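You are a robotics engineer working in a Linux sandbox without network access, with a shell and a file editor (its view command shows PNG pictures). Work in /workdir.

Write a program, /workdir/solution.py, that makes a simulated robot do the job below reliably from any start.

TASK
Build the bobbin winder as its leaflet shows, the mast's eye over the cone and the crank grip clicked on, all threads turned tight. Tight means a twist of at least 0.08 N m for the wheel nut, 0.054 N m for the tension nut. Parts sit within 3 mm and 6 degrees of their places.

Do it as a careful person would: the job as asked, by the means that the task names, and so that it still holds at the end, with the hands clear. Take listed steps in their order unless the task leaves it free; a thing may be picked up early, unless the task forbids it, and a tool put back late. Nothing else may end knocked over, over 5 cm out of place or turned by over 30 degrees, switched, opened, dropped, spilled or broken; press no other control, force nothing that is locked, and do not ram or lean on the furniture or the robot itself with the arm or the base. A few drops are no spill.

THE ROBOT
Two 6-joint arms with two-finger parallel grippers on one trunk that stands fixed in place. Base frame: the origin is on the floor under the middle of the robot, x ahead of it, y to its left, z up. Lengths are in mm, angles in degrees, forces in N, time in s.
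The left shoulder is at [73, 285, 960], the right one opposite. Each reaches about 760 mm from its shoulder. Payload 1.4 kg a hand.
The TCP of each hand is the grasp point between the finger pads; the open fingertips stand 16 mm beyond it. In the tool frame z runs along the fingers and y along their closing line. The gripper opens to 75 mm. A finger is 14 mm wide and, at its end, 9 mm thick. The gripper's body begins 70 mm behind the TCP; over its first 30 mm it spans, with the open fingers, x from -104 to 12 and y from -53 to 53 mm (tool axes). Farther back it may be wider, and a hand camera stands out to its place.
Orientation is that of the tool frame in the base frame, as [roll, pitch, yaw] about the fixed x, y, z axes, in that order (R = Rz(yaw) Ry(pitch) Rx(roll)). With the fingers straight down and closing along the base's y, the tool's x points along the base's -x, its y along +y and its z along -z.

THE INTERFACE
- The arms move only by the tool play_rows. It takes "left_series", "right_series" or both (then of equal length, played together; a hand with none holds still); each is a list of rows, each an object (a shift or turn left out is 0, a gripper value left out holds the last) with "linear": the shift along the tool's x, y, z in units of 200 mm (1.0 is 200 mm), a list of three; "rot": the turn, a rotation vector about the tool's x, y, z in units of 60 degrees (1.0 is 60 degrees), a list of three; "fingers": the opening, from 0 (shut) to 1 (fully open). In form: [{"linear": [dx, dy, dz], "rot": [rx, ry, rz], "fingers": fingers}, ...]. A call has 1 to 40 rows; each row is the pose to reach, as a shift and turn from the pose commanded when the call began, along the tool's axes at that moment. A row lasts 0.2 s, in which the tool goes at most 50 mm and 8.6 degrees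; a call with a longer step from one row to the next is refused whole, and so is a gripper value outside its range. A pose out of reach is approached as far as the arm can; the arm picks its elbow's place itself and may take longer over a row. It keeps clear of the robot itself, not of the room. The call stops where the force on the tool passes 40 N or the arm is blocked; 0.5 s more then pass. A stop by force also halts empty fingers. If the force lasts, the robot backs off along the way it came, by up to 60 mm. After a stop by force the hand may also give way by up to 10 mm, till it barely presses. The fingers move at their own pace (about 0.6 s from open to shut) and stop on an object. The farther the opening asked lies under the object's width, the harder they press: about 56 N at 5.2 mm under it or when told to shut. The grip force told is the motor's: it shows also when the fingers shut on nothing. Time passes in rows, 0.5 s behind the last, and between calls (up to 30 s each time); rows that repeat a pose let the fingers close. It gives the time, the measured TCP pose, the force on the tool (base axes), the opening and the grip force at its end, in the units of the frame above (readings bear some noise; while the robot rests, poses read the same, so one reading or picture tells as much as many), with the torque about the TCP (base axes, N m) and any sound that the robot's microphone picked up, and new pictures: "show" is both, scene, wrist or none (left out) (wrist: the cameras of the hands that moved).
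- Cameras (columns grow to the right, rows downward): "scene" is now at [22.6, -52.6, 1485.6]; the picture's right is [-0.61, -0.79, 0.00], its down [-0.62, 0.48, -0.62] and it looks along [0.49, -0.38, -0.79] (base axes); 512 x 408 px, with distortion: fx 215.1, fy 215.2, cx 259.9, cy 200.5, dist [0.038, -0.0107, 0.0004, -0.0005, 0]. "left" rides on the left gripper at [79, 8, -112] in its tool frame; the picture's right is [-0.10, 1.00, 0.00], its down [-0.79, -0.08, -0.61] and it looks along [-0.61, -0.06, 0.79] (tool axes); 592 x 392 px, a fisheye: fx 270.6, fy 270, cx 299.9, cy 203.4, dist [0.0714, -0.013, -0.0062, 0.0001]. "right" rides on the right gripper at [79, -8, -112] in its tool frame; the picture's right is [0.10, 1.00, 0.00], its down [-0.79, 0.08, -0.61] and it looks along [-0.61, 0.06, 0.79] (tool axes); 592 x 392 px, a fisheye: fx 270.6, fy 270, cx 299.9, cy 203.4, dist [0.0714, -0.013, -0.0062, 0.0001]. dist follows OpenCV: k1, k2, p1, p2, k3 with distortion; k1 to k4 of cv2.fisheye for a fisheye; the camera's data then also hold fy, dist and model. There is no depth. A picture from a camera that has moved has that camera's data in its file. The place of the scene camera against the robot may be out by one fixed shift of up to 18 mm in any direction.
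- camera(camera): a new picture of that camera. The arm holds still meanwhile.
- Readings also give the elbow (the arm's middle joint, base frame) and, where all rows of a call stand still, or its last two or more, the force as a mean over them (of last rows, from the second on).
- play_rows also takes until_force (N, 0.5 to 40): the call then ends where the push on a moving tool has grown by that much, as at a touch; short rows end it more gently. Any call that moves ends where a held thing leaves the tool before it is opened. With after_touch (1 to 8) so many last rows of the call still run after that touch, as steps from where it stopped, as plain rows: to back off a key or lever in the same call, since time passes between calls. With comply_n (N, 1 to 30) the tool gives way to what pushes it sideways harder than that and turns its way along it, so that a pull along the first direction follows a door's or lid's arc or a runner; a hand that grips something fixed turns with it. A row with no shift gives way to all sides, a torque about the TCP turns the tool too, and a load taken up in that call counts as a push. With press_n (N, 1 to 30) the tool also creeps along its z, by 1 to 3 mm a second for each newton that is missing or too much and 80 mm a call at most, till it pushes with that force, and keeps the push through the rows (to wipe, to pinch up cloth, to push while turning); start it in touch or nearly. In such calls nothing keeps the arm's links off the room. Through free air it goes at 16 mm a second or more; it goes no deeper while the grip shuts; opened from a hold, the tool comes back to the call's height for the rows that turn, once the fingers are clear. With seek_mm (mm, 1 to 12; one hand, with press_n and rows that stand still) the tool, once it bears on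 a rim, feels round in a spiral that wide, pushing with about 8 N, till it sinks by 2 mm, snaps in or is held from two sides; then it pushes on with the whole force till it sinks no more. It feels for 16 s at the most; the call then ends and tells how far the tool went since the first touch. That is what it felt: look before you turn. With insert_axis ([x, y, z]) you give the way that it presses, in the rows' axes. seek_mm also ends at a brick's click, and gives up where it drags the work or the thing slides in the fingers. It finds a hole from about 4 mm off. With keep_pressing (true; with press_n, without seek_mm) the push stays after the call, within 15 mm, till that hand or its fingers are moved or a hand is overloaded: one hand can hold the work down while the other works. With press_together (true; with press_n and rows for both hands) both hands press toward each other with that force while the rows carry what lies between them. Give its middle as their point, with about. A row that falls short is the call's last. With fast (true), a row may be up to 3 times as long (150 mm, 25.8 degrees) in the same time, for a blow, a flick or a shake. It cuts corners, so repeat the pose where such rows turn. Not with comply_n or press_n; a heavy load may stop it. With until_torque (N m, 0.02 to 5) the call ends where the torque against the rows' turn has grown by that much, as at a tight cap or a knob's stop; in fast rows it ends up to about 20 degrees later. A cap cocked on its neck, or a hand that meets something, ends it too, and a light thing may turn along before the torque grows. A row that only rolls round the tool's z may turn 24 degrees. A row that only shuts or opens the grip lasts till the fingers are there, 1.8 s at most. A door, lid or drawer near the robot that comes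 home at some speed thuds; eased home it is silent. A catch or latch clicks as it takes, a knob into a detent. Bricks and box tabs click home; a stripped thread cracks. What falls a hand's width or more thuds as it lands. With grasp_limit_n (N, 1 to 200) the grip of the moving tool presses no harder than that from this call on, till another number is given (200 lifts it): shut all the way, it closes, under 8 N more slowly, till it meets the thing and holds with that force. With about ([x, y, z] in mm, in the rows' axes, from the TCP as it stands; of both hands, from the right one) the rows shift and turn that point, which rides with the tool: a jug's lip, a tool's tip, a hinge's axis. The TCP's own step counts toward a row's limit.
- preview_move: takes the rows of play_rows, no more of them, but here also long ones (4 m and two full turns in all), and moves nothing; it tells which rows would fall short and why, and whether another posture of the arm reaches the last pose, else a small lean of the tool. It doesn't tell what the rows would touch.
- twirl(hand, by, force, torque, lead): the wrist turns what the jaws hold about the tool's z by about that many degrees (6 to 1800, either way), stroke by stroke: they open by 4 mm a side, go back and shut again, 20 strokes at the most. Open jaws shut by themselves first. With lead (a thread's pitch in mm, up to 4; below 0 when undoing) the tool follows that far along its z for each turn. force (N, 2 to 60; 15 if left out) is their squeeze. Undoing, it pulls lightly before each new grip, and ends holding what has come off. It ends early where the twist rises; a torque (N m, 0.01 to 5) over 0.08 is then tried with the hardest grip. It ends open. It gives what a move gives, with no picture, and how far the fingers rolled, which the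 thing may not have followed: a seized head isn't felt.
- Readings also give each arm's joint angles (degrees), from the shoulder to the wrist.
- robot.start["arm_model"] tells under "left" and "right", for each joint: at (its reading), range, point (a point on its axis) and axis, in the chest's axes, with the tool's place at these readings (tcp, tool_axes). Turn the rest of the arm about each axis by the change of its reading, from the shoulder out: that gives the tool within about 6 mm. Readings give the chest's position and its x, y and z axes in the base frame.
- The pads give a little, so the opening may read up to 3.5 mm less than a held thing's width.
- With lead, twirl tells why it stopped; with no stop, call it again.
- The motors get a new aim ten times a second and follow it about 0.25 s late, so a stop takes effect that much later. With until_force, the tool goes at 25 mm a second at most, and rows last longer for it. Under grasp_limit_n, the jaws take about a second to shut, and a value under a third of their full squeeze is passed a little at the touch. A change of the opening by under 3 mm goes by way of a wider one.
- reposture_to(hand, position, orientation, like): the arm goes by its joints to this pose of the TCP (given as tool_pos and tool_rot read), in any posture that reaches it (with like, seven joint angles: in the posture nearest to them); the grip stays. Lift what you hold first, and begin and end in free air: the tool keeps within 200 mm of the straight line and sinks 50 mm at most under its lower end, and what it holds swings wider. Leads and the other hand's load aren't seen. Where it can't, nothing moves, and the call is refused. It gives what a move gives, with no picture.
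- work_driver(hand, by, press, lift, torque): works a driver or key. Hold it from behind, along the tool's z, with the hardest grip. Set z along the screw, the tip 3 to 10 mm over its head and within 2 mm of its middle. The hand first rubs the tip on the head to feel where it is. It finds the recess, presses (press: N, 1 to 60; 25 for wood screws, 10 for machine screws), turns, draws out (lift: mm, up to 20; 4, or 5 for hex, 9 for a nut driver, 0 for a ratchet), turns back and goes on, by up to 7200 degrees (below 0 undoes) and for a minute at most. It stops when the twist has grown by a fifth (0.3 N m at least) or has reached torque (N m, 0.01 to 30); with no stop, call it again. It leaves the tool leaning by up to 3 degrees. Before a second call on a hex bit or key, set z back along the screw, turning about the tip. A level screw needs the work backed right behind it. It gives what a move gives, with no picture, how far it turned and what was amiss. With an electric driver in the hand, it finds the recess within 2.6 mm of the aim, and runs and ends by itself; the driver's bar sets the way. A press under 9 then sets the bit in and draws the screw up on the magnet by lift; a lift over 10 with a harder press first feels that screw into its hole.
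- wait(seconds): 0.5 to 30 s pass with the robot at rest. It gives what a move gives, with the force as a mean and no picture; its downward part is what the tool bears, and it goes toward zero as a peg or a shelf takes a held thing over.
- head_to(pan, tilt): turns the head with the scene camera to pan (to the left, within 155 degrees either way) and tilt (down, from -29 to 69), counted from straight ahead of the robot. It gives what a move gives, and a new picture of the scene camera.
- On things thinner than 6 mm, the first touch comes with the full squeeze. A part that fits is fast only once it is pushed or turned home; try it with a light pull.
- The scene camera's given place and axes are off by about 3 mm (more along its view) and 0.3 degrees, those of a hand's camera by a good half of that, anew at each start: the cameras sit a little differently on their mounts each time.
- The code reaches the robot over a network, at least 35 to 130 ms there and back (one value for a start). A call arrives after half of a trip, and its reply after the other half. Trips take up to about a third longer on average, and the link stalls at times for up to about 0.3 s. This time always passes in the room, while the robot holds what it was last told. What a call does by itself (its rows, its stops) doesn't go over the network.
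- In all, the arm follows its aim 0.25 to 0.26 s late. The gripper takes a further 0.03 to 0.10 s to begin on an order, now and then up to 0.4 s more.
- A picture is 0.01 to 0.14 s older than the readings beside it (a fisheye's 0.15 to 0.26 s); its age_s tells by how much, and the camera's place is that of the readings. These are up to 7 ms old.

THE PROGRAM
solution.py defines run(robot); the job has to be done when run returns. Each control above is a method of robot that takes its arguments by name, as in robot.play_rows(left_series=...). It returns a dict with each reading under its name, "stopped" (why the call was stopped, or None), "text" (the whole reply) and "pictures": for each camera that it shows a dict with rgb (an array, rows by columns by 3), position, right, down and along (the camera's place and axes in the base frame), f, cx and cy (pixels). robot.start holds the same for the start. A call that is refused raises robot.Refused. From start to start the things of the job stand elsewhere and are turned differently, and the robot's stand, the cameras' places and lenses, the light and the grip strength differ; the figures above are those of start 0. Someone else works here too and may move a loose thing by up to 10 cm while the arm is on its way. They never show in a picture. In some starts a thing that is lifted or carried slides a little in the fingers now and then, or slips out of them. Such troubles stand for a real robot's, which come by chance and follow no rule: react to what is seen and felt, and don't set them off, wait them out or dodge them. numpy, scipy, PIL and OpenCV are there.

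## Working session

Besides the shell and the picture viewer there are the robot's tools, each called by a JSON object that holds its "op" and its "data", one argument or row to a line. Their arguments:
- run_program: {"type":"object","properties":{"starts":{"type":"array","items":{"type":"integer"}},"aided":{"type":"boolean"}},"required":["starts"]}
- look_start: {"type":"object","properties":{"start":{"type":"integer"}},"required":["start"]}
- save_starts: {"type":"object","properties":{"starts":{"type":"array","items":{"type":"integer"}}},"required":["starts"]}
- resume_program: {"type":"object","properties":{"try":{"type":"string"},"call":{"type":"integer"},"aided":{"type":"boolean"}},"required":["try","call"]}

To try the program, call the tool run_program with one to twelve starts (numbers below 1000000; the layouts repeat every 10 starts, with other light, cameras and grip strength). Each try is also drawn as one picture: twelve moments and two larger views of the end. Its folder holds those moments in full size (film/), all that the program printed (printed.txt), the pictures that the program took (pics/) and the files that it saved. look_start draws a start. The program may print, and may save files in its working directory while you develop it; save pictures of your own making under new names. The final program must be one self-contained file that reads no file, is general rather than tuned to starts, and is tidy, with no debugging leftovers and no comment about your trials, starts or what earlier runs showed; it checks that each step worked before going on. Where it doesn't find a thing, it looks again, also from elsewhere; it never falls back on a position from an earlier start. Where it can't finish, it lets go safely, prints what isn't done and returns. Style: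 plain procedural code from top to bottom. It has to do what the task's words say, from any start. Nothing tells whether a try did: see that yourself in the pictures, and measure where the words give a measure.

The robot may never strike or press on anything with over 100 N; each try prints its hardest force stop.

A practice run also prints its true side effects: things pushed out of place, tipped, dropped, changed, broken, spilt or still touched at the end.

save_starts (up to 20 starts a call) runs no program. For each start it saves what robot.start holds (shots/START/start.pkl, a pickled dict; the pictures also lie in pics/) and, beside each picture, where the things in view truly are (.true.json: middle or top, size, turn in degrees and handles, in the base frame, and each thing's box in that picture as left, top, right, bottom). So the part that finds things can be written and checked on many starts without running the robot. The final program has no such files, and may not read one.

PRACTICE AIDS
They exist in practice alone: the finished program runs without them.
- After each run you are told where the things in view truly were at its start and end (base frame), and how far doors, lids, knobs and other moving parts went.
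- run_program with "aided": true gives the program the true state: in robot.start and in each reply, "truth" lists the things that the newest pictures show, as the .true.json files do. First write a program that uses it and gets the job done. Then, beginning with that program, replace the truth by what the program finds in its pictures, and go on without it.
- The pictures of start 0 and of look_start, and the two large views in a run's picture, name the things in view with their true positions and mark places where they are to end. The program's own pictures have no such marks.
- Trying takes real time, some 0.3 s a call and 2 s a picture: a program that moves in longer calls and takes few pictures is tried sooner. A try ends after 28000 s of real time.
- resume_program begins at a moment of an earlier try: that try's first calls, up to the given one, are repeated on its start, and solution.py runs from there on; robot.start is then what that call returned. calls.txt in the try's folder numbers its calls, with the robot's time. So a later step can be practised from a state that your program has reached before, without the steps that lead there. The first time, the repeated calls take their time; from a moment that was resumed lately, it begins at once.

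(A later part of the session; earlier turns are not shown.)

```bash
cd /workdir && sed -n 401,770p src/h_handle.py
```

```text
        trust = base.good * (found.count > 25) * np.clip((found.score - 0.45) / 0.2, 0, 0.7)
        work.correction += trust * np.array(told) * (step_of(inv(T) @ found.T) - work.correction)
    mast.in_hand = mast.in_hand @ motion(work.correction)


def measure(work, touching=False):
    """Corrects the mouth, and the part's pose in the hand, by a new picture; gives the foot's place."""
    view = look(work.hand)
    work.offset, missing = anchor(view, not touching, work.offset)
    above = foot_of(work)[2] > work.clear - 8
    if missing and above:
        raise Trouble("the base isn't where it was")
    if above and work.part.kind == "crank grip":
        sight_crank(view, 40)
    if above and work.part.kind == "seat":
        sight_rod(view)
    sight_held(view, work.part, touching)
    if work.watched:
        sight_from_side(work)
    work.mouth = work.offset @ mouth_of(work.step)
    return foot_of(work)


def bear_down(work, newtons):
    push_down(work.hand, work.part.in_hand[:3, 3], newtons)


def rub(work, middle, radius, newtons=2.5):
    """Presses the part down and rubs its foot to and fro through this middle, in all directions."""
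    beat = np.arange(1, 40)[:, None] * np.pi / 3
    angle = beat / 13 + job.rng.uniform(0, np.pi)
    way = np.hstack([np.cos(angle), np.sin(angle), 0 * angle]) * (beat < beat[-1])
    twist = (3 * radius - 1) * np.sin(beat[:, 0] * 4 / 13) * (work.part.kind == "mast")
    tools = pose(place=radius * np.sin(beat) * way) @ tool_over(work, (*middle[:2], foot_of(work)[2]), twist)
    force_through(work.hand, loaded(work.hand, tools, work.part.in_hand[:3, 3], newtons * (0.2 * np.cos(beat - 0.5) * way - UP)))


def withdraw(work):
    """Lifts the part off the mouth, gently. If it doesn't come, it counts as mounted."""
    relax(work.hand)
    foot = foot_of(work)
    for height in np.linspace(foot[2], work.clear, int((work.clear - foot[2]) / 9) + 2)[1:]:
        press(work.hand, tool_over(work, (*foot[:2], height), turned_by(work)), 3)
        if foot_of(work)[2] < height - 11:
            set_seat(work.part, inv(work.offset) @ where(work.part))
            raise Trouble(f"the {work.part.kind} is stuck")
    work.part.seat = None


def is_astray(work):
    foot = foot_of(work)
    return norm(foot[:2]) > {"spring": 5.5, "mast": 8}.get(work.part.kind, 12) or foot[2] < work.seat - 7


def has_entered(work):
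    if -3.5 < foot_of(work)[2] < -2:
        bear_down(work, 4)
    return foot_of(work)[2] < -3.5 and not (work.part.kind == "mast" and is_astray(work))


def lower_cone(work):
    """The cone's wide mouth needs no search: it is led down by sight and centred on its seat. Tells whether it got there."""
    aim, start = np.zeros(3), foot_of(work)[2] - work.seat
    for height in [h for h in (50, 32, 16, 5) if h < start + 6] + [-1, 4, -1, 4, -1]:
        press(work.hand, tool_over(work, aim + (work.seat + height) * UP), 4)
        foot = measure(work, True)
        if foot[2] - work.seat > height + 8:
            return False
        if height < 0 and norm(foot[:2]) < 1.3:
            break
        aim = np.clip(aim - 0.6 * foot, -4, 4) * (1, 1, 0)
    return True


def lower(work):
    """Lowers the entered part bit by bit; where it snags, it is pressed harder and rubbed.

    Tells whether it got to its seat or, the first time, so far in that it can be left to drop there.
    """
    kind, snags = work.part.kind, 0
    if kind == "seat":
        set_seat(first("rod"), rod_pose())
        work.mouth = work.offset @ mouth_of(work.step)
    middle = np.clip(0.5 * foot_of(work), -1.5, 1.5) * (1, 1, 0) * (kind != "seat")
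    for _ in range(30):
        before = foot_of(work)[2]
        if before - work.seat > 3:
            press(work.hand, tool_over(work, middle + max(before - 9, work.seat - 1) * UP), 3)
            if before - foot_of(work)[2] > 3:
                continue
        bear_down(work, (4 if before - work.seat < 5 else 3) + 2 * snags)
        foot = measure(work, True)
        if foot[2] - work.seat < 1.8 - min(GRIPS[kind][1][0], 0) + 0.5 * snags:
            return not is_astray(work)
        if before - foot[2] < 2:
            snags += 1
            if snags > (3 if foot[2] < -6 else 1):
                return foot[2] < (-14 if kind == "mast" else -8) and not is_astray(work) and work.part.seat is None
            rub(work, middle * (snags % 2 == 0), 1.5 + 0.5 * snags, 2 + 0.5 * snags)
    return False


def has_clicked():
    return [sound for sound in job.heard if sound in ("heard: snap", "heard: pop")][-1:] == ["heard: snap"]


def click_on(work):
    """Presses the crank grip until it clicks; the wheel may have turned along."""
    for newtons in (4, 8, 14, 22):
        bear_down(work, newtons)
        if has_clicked():
            foot, wheel = measure(work, True), first("wheel")
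            set_seat(wheel, wheel.T @ turn("z", heading(apply(inv(wheel.T) @ mouth_of(work.step), foot))))
            return True
    return False


def goes_home(work):
    """Whether the part that is pressed on the mouth has entered, and could then be brought to its seat."""
    return has_entered(work) and {"crank grip": click_on, "cone": lower_cone}.get(work.part.kind, lower)(work)


def turned_by(work):
    """How far the hand has turned clockwise from the start of its stroke."""
    return wrap(work.yaw - heading((inv(work.mouth) @ where(work.part))[:3, 0]) - 80) + 80


def swing(work, place, to, sink=0.0, newtons=0.0, **options):
    """Turns the hand about the nut's axis to this point of its stroke; meanwhile it sinks and presses."""
    share = np.linspace(0, 1, int(abs(to - turned_by(work)) / 7.4) + 2)[1:]
    tools = tool_over(work, place - sink * share[:, None] * UP, to + (turned_by(work) - to) * (1 - share))
    return force_through(work.hand, loaded(work.hand, tools, work.part.in_hand[:3, 3], -newtons * UP), **options)


def holds_fast(work):
    """Tries with a light pull whether the nut has caught its thread."""
    relax(work.hand)
    before = measure(work, True)
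    press(work.hand, shift(0, 0, 9) @ tool(work.hand))
    return measure(work, True)[2] - before[2] < 2.5


def catches(work, middle):
    """Turns the nut that is pressed on the thread by a stroke; tells whether it has caught."""
    rub(work, middle, 1.0)
    swing(work, np.r_[middle[:2], foot_of(work)[2]], work.stroke, newtons=2.5)
    return holds_fast(work)


def tighten(work):
    """Turns the nut that has caught, stroke by stroke, until the twist rises early in a stroke that follows a stop."""
    hand, nut, stopped = work.hand, work.part, False
    relax(hand)
    place = foot_of(work) * (0.5, 0.5, 1)
    for _ in range(int(4500 / work.stroke)):
        set_seat(nut, mouth_of(work.step) @ shift(0, 0, place[2]))
        grip(hand, GRIPS[nut.kind][0] + 10)
        swing(work, place, 0)
        grip(hand, 0, 35)
        if job.arms[hand].width < 0.7 * GRIPS[nut.kind][0]:
            break
        reply = swing(work, place, work.stroke, work.stroke / 360, until_torque=2.5 * work.step.twist)
        if reply["stopped"] and stopped and turned_by(work) < 60 and measure(work, True)[2] - work.seat < 3:
            return
        stopped, place[2] = bool(reply["stopped"]), max(place[2] - turned_by(work) / 360, work.seat - 0.5)
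    raise Trouble(f"the {nut.kind} didn't get tight")


def likeliest(errors, belief):
    """The middle of the densest cluster of weighted errors."""
    near = np.exp(-0.5 * np.sum((errors[:300, None, :2] - errors[:, :2]) ** 2, -1) / 0.7 ** 2) * belief
    weights = near[np.argmax(near.sum(1))]
    return weights @ errors / weights.sum()


def likely_errors(work):
    """Samples of how far the held part's foot may lie from where it seems: mostly along the camera's ray, or where the mast swings."""
    T, along, aside = inv(work.mouth) @ tool(work.hand), 1.2 + 0.3 * work.part.slid, 0.35
    way = unit(foot_of(work) - (T @ mount(work.hand))[:3, 3])
    if work.part.kind == "mast":
        way, along, aside = np.cross(T[:3, 1], UP), along + 0.8, 0.7
    return aside * job.rng.standard_t(3, (2000, 3)) + along * job.rng.standard_t(3, (2000, 1)) * way


def search_mouth(work):
    """Lands the held part on the mouth, and rubs it over the rim where it doesn't drop in; tells whether it went home or caught.

    A picture hardly tells how far along the camera's ray the part lies. The height of a touch does, and each miss
    rules some errors out.
    """
    hand, twist, errors = work.hand, work.step.twist, likely_errors(work)
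    belief, drift = np.ones(len(errors)), np.zeros(3)
    for attempt in range(7):
        follow(hand, way_down(hand, tool_over(work, 5 * UP - drift), 7))
        if not attempt:
            drift = np.clip(0.5 * measure(work), -1.5, 1.5) * (1, 1, 0)
        land(hand, tool_over(work, -drift), work.part.in_hand[:3, 3], 2.5)
        if not twist and goes_home(work):
            return True
        foot = measure(work, True)
        drift = np.clip(drift + 0.4 * foot, -2.5, 2.5) * (1, 1, 0)
        belief = belief * (np.exp(-0.5 * ((foot - work.error + errors)[:, 2] - 0.1) ** 2 / 0.7 ** 2) + 0.1)
        work.error, middle = likeliest(errors, belief), -0.5 * drift
        if twist and norm(foot_of(work)[:2]) < 2 and catches(work, middle):
            return True
        for radius in (2, 2.7) if not twist and foot_of(work)[2] > -5 else ():
            rub(work, middle, radius + 0.2 * attempt)
            if goes_home(work):
                return True
            middle = np.clip(middle - 0.6 * foot_of(work), -3.5, 3.5)
        belief = belief * (1 - 0.6 * np.exp(-0.5 * np.sum((errors - work.error)[:, :2] ** 2, 1) / (0.6 if twist else 1.0) ** 2))
        work.error = likeliest(errors, belief)
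        withdraw(work)
        slide(hand, tool_over(work, work.clear * UP), 14)
        measure(work)
    return False


def put_on(work):
    """Brings the held part to its seat, from where it already is if it has been let go there; a nut only onto its thread."""
    step, job.heard = work.step, []
    if work.part.seat is not None:
        measure(work, True)
        if holds_fast(work) if step.twist else goes_home(work):
            return
        withdraw(work)
    travel(work.hand, tool_over(work, (step.top - step.mouth + work.clear) * UP))
    work.watched = step.kind == "mast" and watch(work)
    measure(work)
    if not (lower_cone if step.kind == "cone" else search_mouth)(work):
        withdraw(work)
        raise Trouble(f"the {step.kind} didn't go on")


def fit_mounted(views, part, step, yaw):
    """Fits of a part that was let go over its place: resting there, and ever higher up."""
    rests = mouth_of(step) @ shift(0, 0, step.rest - step.mouth) @ turn("z", yaw + np.arange(0, 360, 90 if part.kind == "mast" else 360))
    fits = [fit_seated(views, part, T) for T in rests]
    best = np.argmax([found.score + 0.05 * (found is fits[0]) for found in fits])
    return [fits[best]] + [fit_seated(views, part, rests[best] @ shift(0, 0, rise)) for rise in np.arange(3, 2 + step.mouth - step.rest, 3)]


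def is_seated(part, step, views):
    """Looks from up to three sides whether the part that was let go sits in its place; if not, notes where it is."""
    yaw = 90 * np.round(yaw_on_base(part.T) / 90) if part.kind == "mast" else yaw_on_base(part.T)
    rest, tall = mouth_of(step) @ shift(0, 0, step.rest - step.mouth) @ turn("z", yaw), part.kind in ("rod", "cone", "mast")
    for count in (1, 2, 3):
        set_seat(part, rest)
        if len(views) < count:
            views.append(look_at(middle_of(part), 200 + 40 * tall, HANDS, views, [part], 1 - 0.35 * tall))
        anchor(views[-1])
        if count > 1 or part.kind not in ("rod", "mast"):
            fits = fit_mounted(views, part, step, yaw)
            best = max(fits, key=lambda found: found.score + 0.12 * (found is fits[0]))
            if best.score > 0.42 and norm((best.T - rest)[:3, 3]) < (2 if part.kind == "cone" else 2.5):
                set_seat(part, best.T)
                return True
    guesses = []
    for T, doubt, search in [(best.T, 0.5, 0)] + [(rest, 8, 16)] * (not tall):
        suppose(part, T, doubt)
        guesses.append(judge(views, part, search))
    best = max(guesses, key=lambda guess: guess.rating)
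    if best.rating > 0.52:
        set_seat(part, best.T)
        return norm((best.T - rest)[:3, 3]) < 2
    job.unknown = [(s, 0.0) for s in placed(part.shape, rest)]
    try:
        find_again(part)
    except Trouble:
        if tall:
            part.T = rest
            raise
        print(f"The {part.kind} shows poorly in its place, and nowhere else.")
        set_seat(part, rest)
    finally:
        job.unknown = []
    return part.seat is not None


def eye_is_over_cone(mast):
    return abs(yaw_on_base(mast.T)) < 45


def fit_on(part, step):
    """One attempt at a step of the leaflet; tells whether the part then sits in its place."""
    hand = next((hand for hand in HANDS if job.arms[hand].holds is part), None)
    if not hand and part.seat is None and part.T is not None and norm((part.T - mouth_of(step))[:2, 3]) < 20:
        seated = is_seated(part, step, []) and not step.twist
    else:
        if step.host == "wheel" and not hand:
            inspect_crank()
        work = plan_work(hand or fetch(part, step), part, step)
        put_on(work)
        if step.twist:
            tighten(work)
        set_seat(part, mouth_of(step) @ shift(0, 0, work.seat) @ turn("z", work.yaw))
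        let_go(work.hand)
        seated = step.kind == "crank grip" and has_clicked() or is_seated(part, step, [look(work.hand)])
    recalibrate()
    if step.kind == "crank grip":
        return seated and has_clicked()
    return seated and (step.kind != "mast" or eye_is_over_cone(part))


def recover(keep=None):
    """Gets both hands clear after trouble, and free of any part but keep."""
    for hand, arm in job.arms.items():
        part = arm.holds
        try:
            if part and part.seat is None and has_hold(hand):
                if part is not keep:
                    put_away(hand)
            elif part or not is_parked(hand):
                let_go(hand)
        except Trouble as trouble:
            print(f"The {hand} hand didn't get clear: {trouble}")


def do_step(step):
    part = next(thing for thing in job.things if thing.kind == step.kind and not thing.done)
    for job.attempt in range(14):
        set_room(job.bench, job.leaflet, job.wall, max(7.0 - job.attempt, 2.0))
        try:
            if job.attempt:
                find_base_again()
            part.done = fit_on(part, step)
            if part.done:
                return
        except Trouble as trouble:
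            print(f"Trying the {step.kind} again: {trouble}")
            recover(part if job.attempt % 2 == 0 or part.kind == "rod" else None)
    raise Trouble(f"the {step.kind} could not be fitted")


def get_ready():
    for job.attempt in range(4):
        try:
            find_parts(survey_room())
            job.unknown = []
            return
        except Trouble as trouble:
            print(f"Looking round again: {trouble}")
            recover()
    raise Trouble("the work place could not be surveyed")


def run(robot):
    to_do = list(STEPS)
    try:
        wake(robot)
        get_ready()
        while to_do:
            do_step(to_do[0])
            to_do.pop(0)
    except Trouble as trouble:
        print(f"Not done ({trouble}):", ", ".join(step.kind for step in to_do))
        recover()
    for hand in HANDS:
        try:
            park(hand)
        except Trouble as trouble:
            print(f"The {hand} hand isn't parked: {trouble}")
```

```bash
cd /workdir && cat dev/hook.py dev/aid.py dev/sub.py dev/x_mast.py dev/t12.py dev/common.py; ls dev
```

```text
# ---- dev only
import pickle as _pk, time as _time, sys as _sys, traceback as _tb, os as _os
np.set_printoptions(precision=2,suppress=True,linewidth=200)
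class _Proxy:
    def __init__(s,robot): s.r=robot; s.start=robot.start; s.Refused=robot.Refused; s.n=0; s.f=open('calls.pkl','wb'); s.truth={}; s.note('start',{},robot.start); s.last=robot.start
    def note(s,name,k,r):
        if r.get('truth'): s.newest=r['truth']
        for t in r.get('truth',[]):
            key=t['name']
            if key=='tension disc':
                ds=[k_ for k_ in s.truth if k_.startswith(key)]; near=[k_ for k_ in ds if norm(np.subtract(s.truth[k_]['centre'],t['centre']))<5]
                key=near[0] if near else key+str(len(ds))
            s.truth[key]=t
        rr=dict(r); rr['pictures']={c:{a:b for a,b in p.items() if a!='rgb'} for c,p in r.get('pictures',{}).items()}
        _pk.dump(('call',s.n,name,k,rr),s.f); s.f.flush(); s.last=r if 'clock' in r else s.last
    def __getattr__(s,name):
        def f(**k):
            s.n+=1; r=getattr(s.r,name)(**k); s.note(name,k,r); return r
        return f
def log(*a):
    t=' '.join(str(round(float(x),2)) if isinstance(x,(float,np.floating)) else str(x) for x in a)
    with open('log.txt','a') as f: f.write(f'[{job.robot.n} {job.robot.last["clock"]:.0f}] {t}\n')
def save(*a): _pk.dump(a,job.robot.f); job.robot.f.flush()
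_view_of=view_of
def view_of(picture,hand=None):
    v=_view_of(picture,hand); v.n=job.robot.n; save('view',v.n,{k:x for k,x in vars(v).items() if k not in('rgb','open','slopes','maps','tints')},{h:(a.fault,a.mount) for h,a in job.arms.items()}); return v
_fit=fit
def fit(view,shape,T,spread,search=0.,cover=(),guesses=(np.eye(4),)):
    f=_fit(view,shape,T,spread,search,cover,guesses); name=[k for k,x in SHAPES.items() if x is shape]; f.name=name
    if _sys._getframe(1).f_code.co_name not in _QUIET: save('fit',view.n,name[0] if name else shape,T,f.T,f.score,f.count,view.T,list(cover))
    return f
_QUIET=set()
def checkpoint(tag):
    log('CHECKPOINT',tag); st={k:v for k,v in vars(job).items() if k not in('robot','fa')}
    _pk.dump((st,job.robot.truth),open(f'ckpt_{job.robot.n}.pkl','wb'))
def restore(robot,path):
    st,truth=_pk.load(open(path,'rb')); vars(job).clear(); vars(job).update(st); job.robot=robot; robot.truth=truth; robot.n=int(path.split('_')[-1][:-4]); robot.newest=[]
    for t in job.things:
        if t.kind in SHAPES and not getattr(t,'own_shape',False): t.shape=SHAPES[t.kind]
_run=globals().get('run')
def run(robot):
    p=_Proxy(robot); job.robot=p; t0=_time.process_time()
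    try: (globals().get('main') or _run)(p)
    except Exception: log(_tb.format_exc()); print(_tb.format_exc()[-400:])
    log('END cpu',_time.process_time()-t0)
def sounds(): return [l for l in job.robot.last['text'].split(chr(10)) if not l.startswith(('left','right','chest','head','clock'))]
def resume(robot,run,n):
    restore(robot,_glob.glob(f'/workdir/runs/{run}_*/ckpt_{n}.pkl')[0]); r=robot.wait(seconds=0.5); was={h:a.q for h,a in job.arms.items()}; note_readings(r)
    for h in HANDS:
        if abs(was[h]-job.arms[h].q).max()>0.3: log('resume differs',h,job.arms[h].q-was[h]); take_over(h)
import glob as _glob
NAMES={'washer':'thrust washer','wheel':'drive wheel','wheel nut':'wheel nut','crank grip':'crank grip','spindle':'winder spindle','tyre':'rubber tyre','bobbin':'plastic bobbin','disc':'tension disc0','disc2':'tension disc1','spring':'tension spring','tension nut':'tension nut','rod':'cone rod','seat':'cone seat','cone':'winding cone'}
def true_base():
    b=job.robot.truth.get('winder base'); return b and shift(*b['centre'][:2],TABLE)@turn('z',b['yaw'])
def true_of(part,origin=None):
    if true_base() is None or where(part) is None: return None
    n=NAMES.get(part.kind,'thread mast').rstrip('0'); off=true_base()@inv(job.base.T); p=apply(off,where(part)[:3,3])
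    ts=[t for t in job.robot.newest if t['name']==n]
    if not ts: return None
    t=min(ts,key=lambda t:norm(np.array(t['centre'])-p)); c=apply(inv(true_base()),t['centre'])
    c=c-[0,0,t['size'][2]/2] if part.kind!='mast' else c-(inv(job.base.T)@where(part))[:3,:3]@[-29,-20.5,79]
    return np.r_[c-(0 if origin is None else origin),t['tilt']].round(1)
def inb(T): return (inv(job.base.T)@T)[:3,3]
def tl(T): return int(round((180-lean(T))*np.sign(-T[2,0])))
def wrapf(name,after=None,before=None):
    f=globals()[name]
    def g(*a,**k):
        if before: before(*a,**k)
        r=f(*a,**k)
        if after: after(r,*a,**k)
        return r
    globals()[name]=g
def caller(n=3): return _sys._getframe(n).f_code.co_name
def _m(r,w,touching=False):
    part=w.part
    log('  touch' if touching else '  near',r.round(1),'true',true_of(part,inb(mouth_of(w.step))),'slip',step_of(inv(part.grasped)@part.in_hand)[3:].round(1),'sc',job.hs,job.bs,*(['SLID',part.slid] if part.slid else []))
wrapf('measure',_m)
wrapf('sight_held',lambda r,*a,**k:setattr(job,'hs',round(r.score,2)))
wrapf('sight_base',lambda r,*a,**k:setattr(job,'bs',round(r.score,2)))
wrapf('pick',lambda r,hand,part,G,lift=True:log(' picked w',job.arms[hand].width,'sc',getattr(job,'hs',0),'slip',step_of(inv(part.grasped)@part.in_hand).round(1),'err',true_of(part,inb(where(part))),*(['SLID',part.slid] if part.slid else [])),lambda hand,part,G,lift=True:log(' pick',part.kind,hand,'tilt',tl(part.T@G),'at',G[:3,3].round(0)))
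def _ft(r,view,thing,search=0.):
    if caller(3)=='approach' or caller(4)=='inspect': log('  see',thing.kind,'pick' if caller(3)=='approach' else 'insp',r.score,r.colour,(r.T-thing.T)[:3,3].round(1))
wrapf('fit_thing',_ft)
wrapf('find',lambda r,views,th:log(' find',th.kind,r,len(views),true_of(th,inb(th.T)) if r else ''))
wrapf('inspect_mast',lambda r,m,h:log(' inspect mast',r,true_of(m,inb(m.T))))
wrapf('find_again',None,lambda th:log(' FIND AGAIN',th.kind))
wrapf('lay_down',lambda r,hand,part,T:log(' laid',part.kind,T[:3,3].round(0),'err',true_of(part,inb(T))))
wrapf('is_seated',lambda r,part,step,views:log(' seated',r,len(views),'seen',None if part.T is None else (inb(part.T)-inb(mouth_of(step))-[0,0,step.rest-step.mouth]).round(1),'true',true_of(part,inb(mouth_of(step))+[0,0,step.rest-step.mouth])))
wrapf('lower_cone',lambda r,w:log('  cone lowered',r))
wrapf('sight_rod',lambda r,v:log('   rod top',(inb(first('rod').T@shift(0,0,85))-[*HOLE,91]).round(1),'true',true_of(first('rod'),np.array([*HOLE,6]))))
_call0=call
def call(control,**k):
    try: return _call0(control,**k)
    except Trouble as t: log('  REFUSED',t); raise
def _tk0(hand): job.tk=(job.arms[hand].q,job.robot.last['clock'])
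def _tk1(r,hand):
    d=job.arms[hand].q-job.tk[0]
    if abs(d).max()>0.35: log('  takeover moved',d.round(1),job.robot.last['clock']-job.tk[1])
wrapf('take_over',_tk1,_tk0)
wrapf('plan_work',lambda w,*a:log(' work yaw',w.yaw,'stroke',w.stroke,'tilt',tl(tool_over(w,UP))))
wrapf('sight_crank',lambda r,v,a:log('   crank',r,heading(first('wheel').seat[:3,0])))
wrapf('eye_is_over_cone',lambda r,m:log(' eye',r,heading(m.seat[:3,0])))
wrapf('has_entered',lambda r,w:log('  in?',r,foot_of(w).round(1)))
wrapf('rub',lambda r,w,m,rad,*a:log('  rub',np.round(m[:2],1),rad,foot_of(w).round(1)))
wrapf('lower',lambda r,w:log('  lowered',r))
wrapf('catches',lambda r,w,m:log('  catches',r))
wrapf('withdraw',None,lambda w:log('  withdraw'))
wrapf('bear_down',lambda r,w,n:log('  push',n,foot_of(w).round(1)))
def _o(r,w,place,to,*a,**k):
    if to>0: log('  stroke',round(turned_by(w)),'M',r[w.hand+'_moment'][2],'w',job.arms[w.hand].width,'z',foot_of(w)[2],'STOP' if r['stopped'] else '')
wrapf('swing',_o)
def _c(r,control,**k):
    s=[l for l in sounds() if l.strip() and 'picture' not in l]
    if r.get('stopped') and 'until_torque' not in k or any(w in r['text'] for w in ('click','thud','crack','heard','sound')): log('  TEXT',r.get('stopped'),s)
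wrapf('call',_c)
def _sr(views):
    for h in HANDS: log(h,job.arms[h].fault.round(1),sum(s.hand==h and s.site is not None for s in job.sightings))
    if true_base() is not None: log('base off',step_of(inv(true_base())@job.base.T),'wall',job.wall)
wrapf('survey_room',_sr)
wrapf('find_parts',lambda r,v:checkpoint('survey'))
wrapf('fit_on',lambda r,part,step:log('RESULT',step.kind,r,'cpu',int(_time.process_time())),lambda part,step:log('STEP',step.kind,job.attempt))
wrapf('do_step',lambda r,step:checkpoint(step.kind))
_print=print
def print(*a): log('PRINT',*a); _print(*a)
_QUIET|={'<listcomp>'}
_fit2=fit
def _sv(r,view,part,touching=False): save('fit',view.n,part.kind,r.T,r.T,r.score,r.count,view.T,[])
wrapf('sight_held',_sv)
wrapf('drag',None,lambda part,p:log(' DRAG',part.kind,p.hand,round(p.cost),p.way.round(0),'lean',round(180-lean(p.tool)),'from',part.T[:3,3].round(0),'spot',apply(inv(part.T),p.spot).round(0)))
wrapf('plan_detour',lambda p,part,goal:log(' detour',part.kind,round(min(p.cost,999))))
wrapf('rate_turning',lambda c,*a:log(' turning',c.round(0)))
def _tm():
    t=[t for t in job.robot.newest if t['name']=='thread mast']; b=job.robot.truth.get('winder base')
    return (wrap(t[0]['yaw']-b['yaw']),t[0]['tilt']) if t and b else None
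def _s0(w): job.ih=w.part.in_hand; job.ev=dict(in_hand=w.part.in_hand,held=inv(w.offset)@tool(w.hand),hand=w.hand,base=job.base.T,things=[(t.kind,t.T) for t in job.things if t is not w.part])
def _s1(r,w):
    a,b=job.fa[-2:]; T=job.ev['held']@w.part.in_hand; save('side',a.view.n,job.ev,T,a.score,a.view.T)
    log('   side foot',a.score,a.count,'arm',b.score,b.count,'base',job.bs,'corr',w.correction.round(1),'yaw',round(yaw_on_base(T)),round(lean(T)),'true',_tm())
wrapf('fit_along',lambda r,*a:setattr(job,'fa',getattr(job,'fa',[])[-1:]+[r]))
wrapf('sight_from_side',_s1,_s0)
wrapf('watch',lambda r,w:log('  watch',r,round(norm((tool(other(w.hand))@mount(other(w.hand))-w.mouth)[:3,3]))))
def sub(f,a,b,n=1):
    f=[x for x in __import__('glob').glob('/workdir/src/*.py') if x.split('/')[-1].startswith(f)][0] if '/' not in f else f
    s=open(f).read(); assert a in s,(f,a); open(f,'w').write(s.replace(a,b,n))
def between(f,a,b,new):
    f=[x for x in __import__('glob').glob('/workdir/src/*.py') if x.split('/')[-1].startswith(f)][0] if '/' not in f else f
    s=open(f).read(); i=s.index(a); j=s.index(b,i+1) if b else len(s); open(f,'w').write(s[:i]+new+s[j:])
def main(robot):
    wake(robot); get_ready()
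    for st in STEPS[11:]: do_step(st)
exec(open('/workdir/dev/common.py').read())
def state(run,n):
    ck=sorted([f for f in glob.glob(run+'/ckpt*') if int(f.split('_')[-1][:-4])<=n],key=lambda f:int(f.split('_')[-1][:-4]))[-1]
    st,truth=pickle.load(open(ck,'rb')); vars(job).update(st); job.rng=np.random.default_rng(0); job.attempt=1
    for t in job.things: t.shape=SHAPES[t.kind]
    return truth
def refined(run,L):
    n=min(int(f.split('_')[-1][:-4]) for f in glob.glob(run+'/ckpt*')); arms=job.arms
    ev=[e for e in L if e[0]=='view' and e[1]<=n]; views=[get_view(run,L,e[1]) for e in ev if e[2]['hand']]; job.arms=arms
    hands=[v.hand for v in views]; k=hands.index(other(hands[0])); views=[views[0],views[k]]+views[k+6:k+12]
    for v in views: v.T=eye_of(v)
    return settle_leaflet(views,job.leaflet)
ims=[]
if __name__=='__main__':
  for arg in sys.argv[1:]:
    r,a,b=arg.split(':'); a,b=int(a),int(b); run,L=load(r); state(run,a); arms=job.arms; job.leaflet=refined(run,L); job.arms=arms
    views=[get_view(run,L,e[1]) for e in L if e[0]=='view' and a<=e[1]<=b and e[2]['hand']]; mast=[t for t in job.things if t.kind=='mast'][0]; mast.T=None
    t0=time.process_time(); _g=guess_by_wire; tag={}
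    def guess_by_wire(v,m):
        g=_g(v,m)
        for x in g: x.wire=True
        return g
    G=guesses_about(views,mast); guess_by_wire=_g
    print(arg,len(views),'cpu',round(time.process_time()-t0,1))
    for g in G[:4]: print('  ',round(g.rating,2),'wire' if hasattr(g,'wire') else 'foot',apply(g.T,[(0,0,0),(0,0,MAST_TOP),(*MAST_EYE,MAST_TOP)]).round(0).tolist())
    if G:
        for v in best_views(views,apply(G[0].T,(0,0,90)),2): ims.append(label(crop(v,SHAPES['mast'],G[0].T,(-10,-10,90),130,360),f'{r[-3:]}:{v.n} {G[0].rating:.2f}'))
  sheet(ims,4)
import sys,glob,pickle,time,os
for f in sorted(glob.glob('/workdir/src/*.py')): exec(compile(open(f).read(),f,'exec'),globals())
np.set_printoptions(precision=2,suppress=True,linewidth=200)
def canvas(view,sc=2,g=.7):
    im=cv2.resize(view.rgb[...,::-1],None,fx=sc,fy=sc,interpolation=cv2.INTER_CUBIC); return (255*(im/255.)**g).astype(np.uint8)
def dots(im,uv,sc,col=(0,255,0),r=12):
    for p in np.reshape(uv,(-1,2)):
        if abs(p).max()<2000: cv2.circle(im,tuple(np.round(((p+.5)*sc-.5)*16).astype(int)),r,col,-1,cv2.LINE_AA,4)
def draw(im,view,shape,T,sc,col=(0,255,0),cover=(),r=12): dots(im,visible_edges(view,shape,T,cover)[1],sc,col,r)
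def sheet(ims,cols,name='/workdir/out/a.png'):
    H=max(i.shape[0] for i in ims);W=max(i.shape[1] for i in ims)
    ims=[np.pad(i,((0,H-i.shape[0]),(0,W-i.shape[1]),(0,0))) for i in ims]
    while len(ims)%cols: ims.append(ims[0]*0)
    cv2.imwrite(name,np.vstack([np.hstack(ims[i:i+cols]) for i in range(0,len(ims),cols)]))
def label(im,t,at=(3,14),col=(0,255,255)):
    im=np.ascontiguousarray(im); cv2.putText(im,str(t),tuple(map(int,at)),0,.45,col,1,cv2.LINE_AA); return im
def load(run):
    run=sorted(glob.glob(f'/workdir/runs/{run}*'))[-1]; out=[]
    with open(run+'/calls.pkl','rb') as f:
        while True:
            try: out.append(pickle.load(f))
            except Exception: break
    return run,out
def get_view(run,L,n,hand=None):
    v=[e for e in L if e[0]=='view' and e[1]==n and (hand is None or e[2]['hand']==hand)][-1]; d=v[2]; cam=d['hand'] or 'scene'
    ns=[e[1] for e in L if e[0]=='call' and cam in e[4]['pictures']]; fs=sorted(glob.glob(f'{run}/pics/*_{cam}.png'),key=lambda f:int(os.path.basename(f).split('_')[0]))
    pic=dict([e for e in L if e[0]=='call' and e[1]==n][0][4]['pictures'][cam]); pic['rgb']=cv2.imread(fs[ns.index(n)-len(ns)])[...,::-1].copy()
    job.arms={h:Record(fault=f if len(f)==14 else np.r_[f+np.r_[0,-1.7,1.5,-1.4,np.zeros(8)],0,0],mount=m,q=d.get('q'),play=d.get('play'),width=d.get('width'),holds=None) for h,(f,m) in v[3].items()}
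    view=view_of(pic,d['hand']); view.n=n; return view
def reading(r,h): return pose(Rotation.from_euler('xyz',r[h+'_tool_rot'],degrees=True).as_matrix(),r[h+'_tool_pos'])
def crop(v,shape,T,p,half=13,size=220,raw=False,cover=(),more=()):
    c=pixels(v,apply(T,p)); d=norm(apply(T,p)-v.T[:3,3]); hp=half*270/d; sc=size/2/hp
    M=np.array([[sc,0,size/2-sc*c[0]],[0,sc,size/2-sc*c[1]]]); im=cv2.warpAffine(v.rgb[...,::-1],M,(size,size),flags=cv2.INTER_CUBIC).astype(float)
    lo,hi=np.percentile(im,[1,98]); im=(255*np.clip((im-lo*.6)/(hi-lo*.6+1),0,1)**.8).astype(np.uint8)
    if not raw:
        for (sh,TT,cv),col in zip([(shape,T,cover)]+list(more),[(0,0,255),(0,255,0),(255,255,0),(255,0,255)]*9):
            for u in visible_edges(v,sh,TT,cv)[1]:
                if abs(M@np.r_[u,1]).max()<2000: cv2.circle(im,tuple(np.round((M@np.r_[u,1])*16).astype(int)),13,col,-1,cv2.LINE_AA,4)
    return im[::-1,::-1].copy()
def dimfit(make,P,free,items,spread,iters=4,prior=1.5):
    """items: records with view,T,cover. Gauss-Newton on the shape's numbers with poses free."""
    from scipy.spatial import cKDTree
    P=dict(P); P0=dict(P)
    for it in range(iters):
        H=np.eye(len(free))/prior**2; g=np.array([(P0[k]-P[k])/prior**2 for k in free]); sc=[]
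        for m in items:
            v=m.view; T0=getattr(m,'T0',m.T); f=fit_edges(v,lambda at:visible_edges(v,make(P),at,m.cover),m.T,spread,(3,2,2),T0); m.T=f.T; m.score=f.score; sc.append(f.score)
            E,uv,nn=visible_edges(v,make(P),m.T,m.cover)
            if len(E)<10: continue
            reach=3 if it<iters-2 else 2
            off,con=nearest_edges(v.rgb.astype(np.float32),uv,nn,reach); w=np.clip(con/.06,0,1)**2/(1+(off/(.3*reach+.2))**2)**2*E[:,9]
            moved=project(v,apply(inv(v.T)@m.T,E[:,:3]+.05*np.eye(3)[:,None])); sl=np.sum((moved-uv)*nn,-1).T/.05
            Jp=np.column_stack([np.radians(np.cross(E[:,:3],sl)),sl]); Jd=[]
            for k in free:
                E2=outline(v,make({**P,k:P[k]+.05}),m.T); d,i=cKDTree(np.c_[E2[:,:3],E2[:,6:9]*2]).query(np.c_[E[:,:3],E[:,6:9]*2]); dd=E2[i,:3]-E[:,:3]; dd-=np.sum(dd*E[:,3:6],1,keepdims=True)*E[:,3:6]
                Jd.append(np.where(norm(dd,axis=1)<.08,np.sum(dd*sl,1)/.05,0))
            Jd=np.array(Jd).T; A=Jp.T@(Jp*w[:,None])+np.diag(1/np.square(spread)); B=Jp.T@(Jd*w[:,None])
            H+=Jd.T@(Jd*w[:,None])-B.T@np.linalg.solve(A,B); g+=Jd.T@(w*off)-B.T@np.linalg.solve(A,Jp.T@(w*off)-step_of(inv(T0)@m.T)/np.square(spread))
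        st=np.linalg.solve(H,g)
        for k,s in zip(free,st): P[k]+=float(np.clip(1.3*s,-1,1))
    print('score',np.round(np.mean(sc),3),len(items),{k:(round(P[k],2),round(float(s),2)) for k,s in zip(free,np.sqrt(np.diag(inv(H))))})
    return P
def plot(series,W=330,H=330,title=''):
    im=np.full((H,W,3),255,np.uint8); P=np.vstack([np.c_[x,y] for x,y in series]); lo,hi=P.min(0),P.max(0); hi=np.maximum(hi,lo+1e-6)
    f=lambda p:np.c_[20+(p[:,0]-lo[0])/(hi[0]-lo[0])*(W-30),H-20-(p[:,1]-lo[1])/(hi[1]-lo[1])*(H-40)].astype(np.int32)
    for v in (0,):
        cv2.polylines(im,[f(np.array([[lo[0],v],[hi[0],v]])),f(np.array([[v,lo[1]],[v,hi[1]]]))],False,(200,200,200))
    for (x,y),c in zip(series,[(200,0,0),(0,0,200),(0,150,0),(150,0,150),(0,130,200)]*5):
        u=f(np.c_[x,y]); cv2.polylines(im,[u],False,c,1,cv2.LINE_AA)
        for p in u: cv2.circle(im,tuple(map(int,p)),2,c,-1)
    return label(im,f'{title} x {lo[0]:.1f}..{hi[0]:.1f} y {lo[1]:.2f}..{hi[1]:.2f}',col=(0,0,0))
__pycache__
aid.py
aims.py
base0.py
bias.py
build.sh
cal1.py
cal2.py
cal3.py
cal4.py
calls.py
chain.py
closeups.py
common.py
conefit.py
conefit2.py
conefit3.py
cones.py
conetest.py
conetest2.py
conetest3.py
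crop.py
crops.py
data.py
dimbase.py
dimfit.py
dims.py
dims2.py
dims3.py
dims4.py
drops.py
exp1.py
exp10.py
exp11.py
exp2.py
exp3.py
exp4.py
exp5.py
exp6.py
exp7.py
exp8.py
exp9.py
findtest.py
fing.py
fing2.py
fing3.py
fits.py
fric.py
fric2.py
fric3.py
heldmast.py
hist.py
hook.py
joints.py
jplot.py
kin.py
l2.sh
l5.py
lag.py
landerr.py
layouts.py
leaf.py
lg.sh
lib0.py
maps.py
mastins.py
mastpicks.py
mastroll.py
masts.py
mastset.py
masttest.py
mastyaw.py
mock.py
mont.py
moves.py
old_handle.py
parts0.py
picks.py
pickset.py
picktest.py
picktest2.py
picktest3.py
picktest4.py
pics.py
plantest.py
put.py
qs.py
reach.py
resid.py
resid2.py
rodtest.py
rodtest2.py
room0.py
seattest.py
seattest2.py
show5.py
show5b.py
showfit.py
showparts.py
showtag.py
sides.py
slips.py
slips2.py
sub.py
t1.py
t10.py
t11.py
t12.py
t13.py
t14.py
t15.py
t6.py
t7.py
t8.py
t9.py
t92.py
topview.py
tr.py
vis.py
w.py
x_bite.py
x_drag.py
x_mast.py
zoom.py
```

```bash
cd /workdir && grep -nE "STEP|PRINT|END|DRAG|detour| pick |seated|mast" runs/035_start152/log.txt | cut -c1-200 | sed -n 1,140p
```

```text
20:[68 138]  find mast True 9 [ 3.3 -0.6  0.1 92. ]
24:[68 138] STEP washer 0
26:[73 160]  pick washer left tilt 25 at [-0.  4. 15.]
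27:[76 165]   see washer pick 0.0 0.47 [0. 0. 0.]
28:[76 165] PRINT Trying the washer again: the washer isn't where it was
29:[82 173] STEP washer 1
31:[85 178]  pick washer left tilt 25 at [-2.  3. 15.]
32:[88 183]   see washer pick 0.0 0.45 [0. 0. 0.]
33:[88 183] PRINT Trying the washer again: the washer isn't where it was
34:[94 191] STEP washer 2
36:[97 197]  pick washer left tilt 25 at [ 1.  4. 15.]
37:[100 201]   see washer pick 0.51 0.45 [1.1 0.1 0.4]
38:[103 207]   see washer pick 0.0 0.35 [0. 0. 0.]
47:[123 237]  seated True 1 seen [ 0.3  0.1 -0.4] true [0.6 0.2 0.5 0. ]
50:[123 237] STEP wheel 0
53:[126 242]  pick wheel left tilt 50 at [ 7.  1. 29.]
54:[129 245]   see wheel pick 0.76 0.69 [-1.1  0.4 -0.4]
55:[133 254]   see wheel pick 0.41 0.57 [ 1.2 -0.3 -0.5]
68:[156 302]  seated True 1 seen [ 0.2  0.5 -0.2] true [-0.1 -0.5  0.   0. ]
71:[156 302] STEP wheel nut 0
73:[159 312]  pick wheel nut left tilt 15 at [-0.  2. 19.]
74:[162 318]   see wheel nut pick 0.75 0.79 [1.  0.1 0.1]
75:[164 321]   see wheel nut pick 0.73 0.73 [-0.3  0.1 -0.2]
100:[238 523]  seated True 1 seen [ 0.  -0.3 -0.1] true [-0.1 -0.5  0.5  0. ]
103:[238 523] STEP crank grip 0
106:[244 531]  pick crank grip left tilt 15 at [-1.  2. 34.]
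107:[247 535]   see crank grip pick 0.79 0.89 [2.3 0.1 0.9]
108:[250 541]   see crank grip pick 0.77 0.88 [-0.3  0.8  0.2]
121:[265 565] STEP spindle 0
123:[268 571]  pick spindle left tilt 25 at [ 0.  4. 29.]
124:[271 574]   see spindle pick 0.62 0.41 [-0.1  0.7  1.1]
125:[274 580]   see spindle pick 0.48 0.24 [ 1.1 -0.3 -0.6]
138:[294 620]  seated True 1 seen [-0.  -0.3 -0.2] true [-0.3 -1.4  0.5  0. ]
141:[294 620] STEP tyre 0
143:[297 626]  pick tyre left tilt 25 at [-0.  4. 19.]
144:[300 630]   see tyre pick 0.77 0.72 [ 1.  -1.  -0.2]
145:[302 634]   see tyre pick 0.79 0.69 [-0.2  0.2 -0.4]
173:[340 722]  seated True 1 seen [0.  0.3 0.1] true [ 0.3 -0.5  0.7  0. ]
176:[340 722] STEP bobbin 0
178:[343 728]  pick bobbin left tilt 10 at [ 0.  2. 18.]
179:[346 732]   see bobbin pick 0.77 0.9 [ 1.1 -1.2  1. ]
180:[348 736]   see bobbin pick 0.62 0.88 [0.2 0.7 0.8]
189:[364 758]  seated True 1 seen [ 0.4 -0.1  0.1] true [ 0.1 -0.5 -0.2  0. ]
192:[364 758] STEP disc 0
194:[367 764]  pick disc left tilt 20 at [ 3.  1. 15.]
195:[370 767]   see disc pick 0.8 0.84 [-0.2  0.9  2.1]
196:[372 771]   see disc pick 0.65 0.48 [-0.5  0.1  1.1]
205:[391 797]  seated True 1 seen [ 0.5 -0.3  0.1] true [ 0.9 -0.9  0.5  0. ]
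208:[391 797] STEP disc 0
210:[394 802]  pick disc left tilt 20 at [ 3.  0. 15.]
211:[397 806]   see disc pick 0.79 0.83 [ 0.8 -0.3  2.6]
212:[400 812]   see disc pick 0.29 0.35 [0.2 0.4 0.5]
224:[420 845]  seated True 1 seen [ 0.  -0.   0.8] true [-0.5 -0.8  0.5  0. ]
227:[420 845] STEP spring 0
229:[423 850]  pick spring left tilt 20 at [-1.  3. 21.]
230:[426 854]   see spring pick 0.6 0.75 [ 1.3 -0.9  0.6]
231:[430 862]   see spring pick 0.63 0.61 [-1.   0.4  0.4]
240:[447 884]  seated True 1 seen [-0.2  0.2  0.4] true [ 0.9 -0.9 -0.   0. ]
243:[447 884] STEP tension nut 0
245:[452 896]  detour tension nut 21
246:[452 896]  pick tension nut right tilt 40 at [-6.  1. 19.]
247:[455 912]   see tension nut pick 0.74 0.71 [-0.6 -0.2  0.3]
248:[459 920]   see tension nut pick 0.33 0.65 [ 0.3  0.1 -0.1]
252:[476 955]  pick tension nut left tilt 25 at [ 0.  4. 19.]
253:[479 958]   see tension nut pick 0.71 0.75 [0.1 0.6 0.2]
254:[482 964]   see tension nut pick 0.68 0.72 [ 0.6 -0.2  0.9]
284:[576 1191]  seated True 1 seen [-0.1 -0.1  0.2] true [-0.5 -0.8 -0.   0. ]
287:[576 1191] STEP rod 0
289:[579 1196]  pick rod left tilt 51 at [ 6.  3. 81.]
290:[582 1199]   see rod pick 0.65 0.66 [-0.5  0.3 -0.8]
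291:[584 1202]   see rod pick 0.68 0.75 [-0.1 -0.7 -0.6]
304:[605 1238]  seated True 2 seen [ 0.1 -0.1 -0.2] true [-0.2 -1.3 -0.5  0. ]
307:[605 1238] STEP seat 0
309:[608 1242]  pick seat left tilt 35 at [-1.  5. 27.]
310:[611 1245]   see seat pick 0.76 0.4 [ 0.6 -0.8  0.7]
311:[614 1251]   see seat pick 0.58 0.18 [ 1.3  0.4 -0.3]
321:[637 1284]  seated True 1 seen [ 0.4 -0.6  0.6] true [ 0.5 -0.7  0.   0. ]
324:[637 1284] STEP cone 0
326:[640 1290]  pick cone left tilt 55 at [ 0.  7. 77.]
328:[643 1294]   see cone pick 0.81 0.75 [-1.   1.   0.9]
329:[645 1297]   see cone pick 0.72 0.78 [1.1 3.1 0.5]
343:[673 1327]  seated True 1 seen [-1.3 -0.1  0.4] true [-0.9 -0.6  0.5  0. ]
346:[673 1327] STEP mast 0
348:[684 1350]  inspect mast False [134.9 253.  -28.4  92. ]
349:[684 1350]  FIND AGAIN mast
351:[692 1368] PRINT Trying the mast again: no hand can look at that place
352:[698 1377] STEP mast 1
353:[707 1385]  inspect mast False [181.9 334.2 -33.   92. ]
354:[707 1385]  FIND AGAIN mast
355:[715 1418]  find mast True 2 [ 99.  268.6 -17.6  92. ]
357:[724 1432]  inspect mast True [103.3 266.5 -15.1  92. ]
358:[724 1432]  detour mast 222
359:[724 1432]  pick mast right tilt 71 at [-64. -46. 151.]
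360:[727 1454]   see mast pick 0.25 0.68 [0.2 2.9 0. ]
361:[727 1454] PRINT Trying the mast again: the mast isn't where it was
362:[735 1469] STEP mast 2
364:[753 1498]  inspect mast True [ 0.9 -0.6 -0.9 92. ]
365:[753 1498]  detour mast 57
366:[753 1498]  pick mast left tilt -32 at [ 4. -7. 84.]
368:[756 1517]   see mast pick 0.57 0.92 [-0.8 -0.6  0.4]
369:[760 1525]   see mast pick 0.61 0.92 [0.1 0.6 0.5]
370:[763 1531] PRINT Trying the mast again: the fingers missed the mast
371:[769 1542] STEP mast 3
372:[778 1557]  inspect mast True [ 0.2 -1.4 -1.5 92. ]
373:[778 1557]  detour mast 60
374:[778 1557]  pick mast right tilt 3 at [  4.  -8. 102.]
375:[783 1581]   see mast pick 0.6 0.92 [-3.3 -1.1 -0.2]
376:[785 1584]   see mast pick 0.55 0.89 [ 0.2  0.1 -0.2]
378:[798 1608]  laid mast [417. -74. 746.] err [-1.5 -4.6  0.9 92. ]
380:[807 1622]  inspect mast True [-3.2 -1.5  0.4 92. ]
381:[807 1622]  detour mast 58
382:[807 1622]  pick mast right tilt -22 at [ 4. -7. 82.]
384:[810 1644]   see mast pick 0.58 0.9 [-0.9 -1.   1.7]
385:[812 1647]   see mast pick 0.69 0.84 [ 0.1 -0.2  2.8]
398:[841 1698]  seated True 2 seen [-0.7  0.6  0.3] true [-0.4 -1.3  0.3  1. ]
400:[841 1698] RESULT mast False cpu 260
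401:[844 1702] STEP mast 4
402:[844 1702]  pick mast left tilt 60 at [ 6. -5. 84.]
404:[849 1716]   see mast pick 0.62 0.52 [ 0.2  0.2 -0.2]
405:[853 1724]   see mast pick 0.7 0.63 [-0.8  0.9  0.8]
422:[883 1782]  seated True 2 seen [-0.1  0.1  0.2] true [0.5 0.1 0.8 1. ]
424:[883 1782] RESULT mast True cpu 275
425:[883 1782] CHECKPOINT mast
426:[885 1790] END cpu 275.32
```

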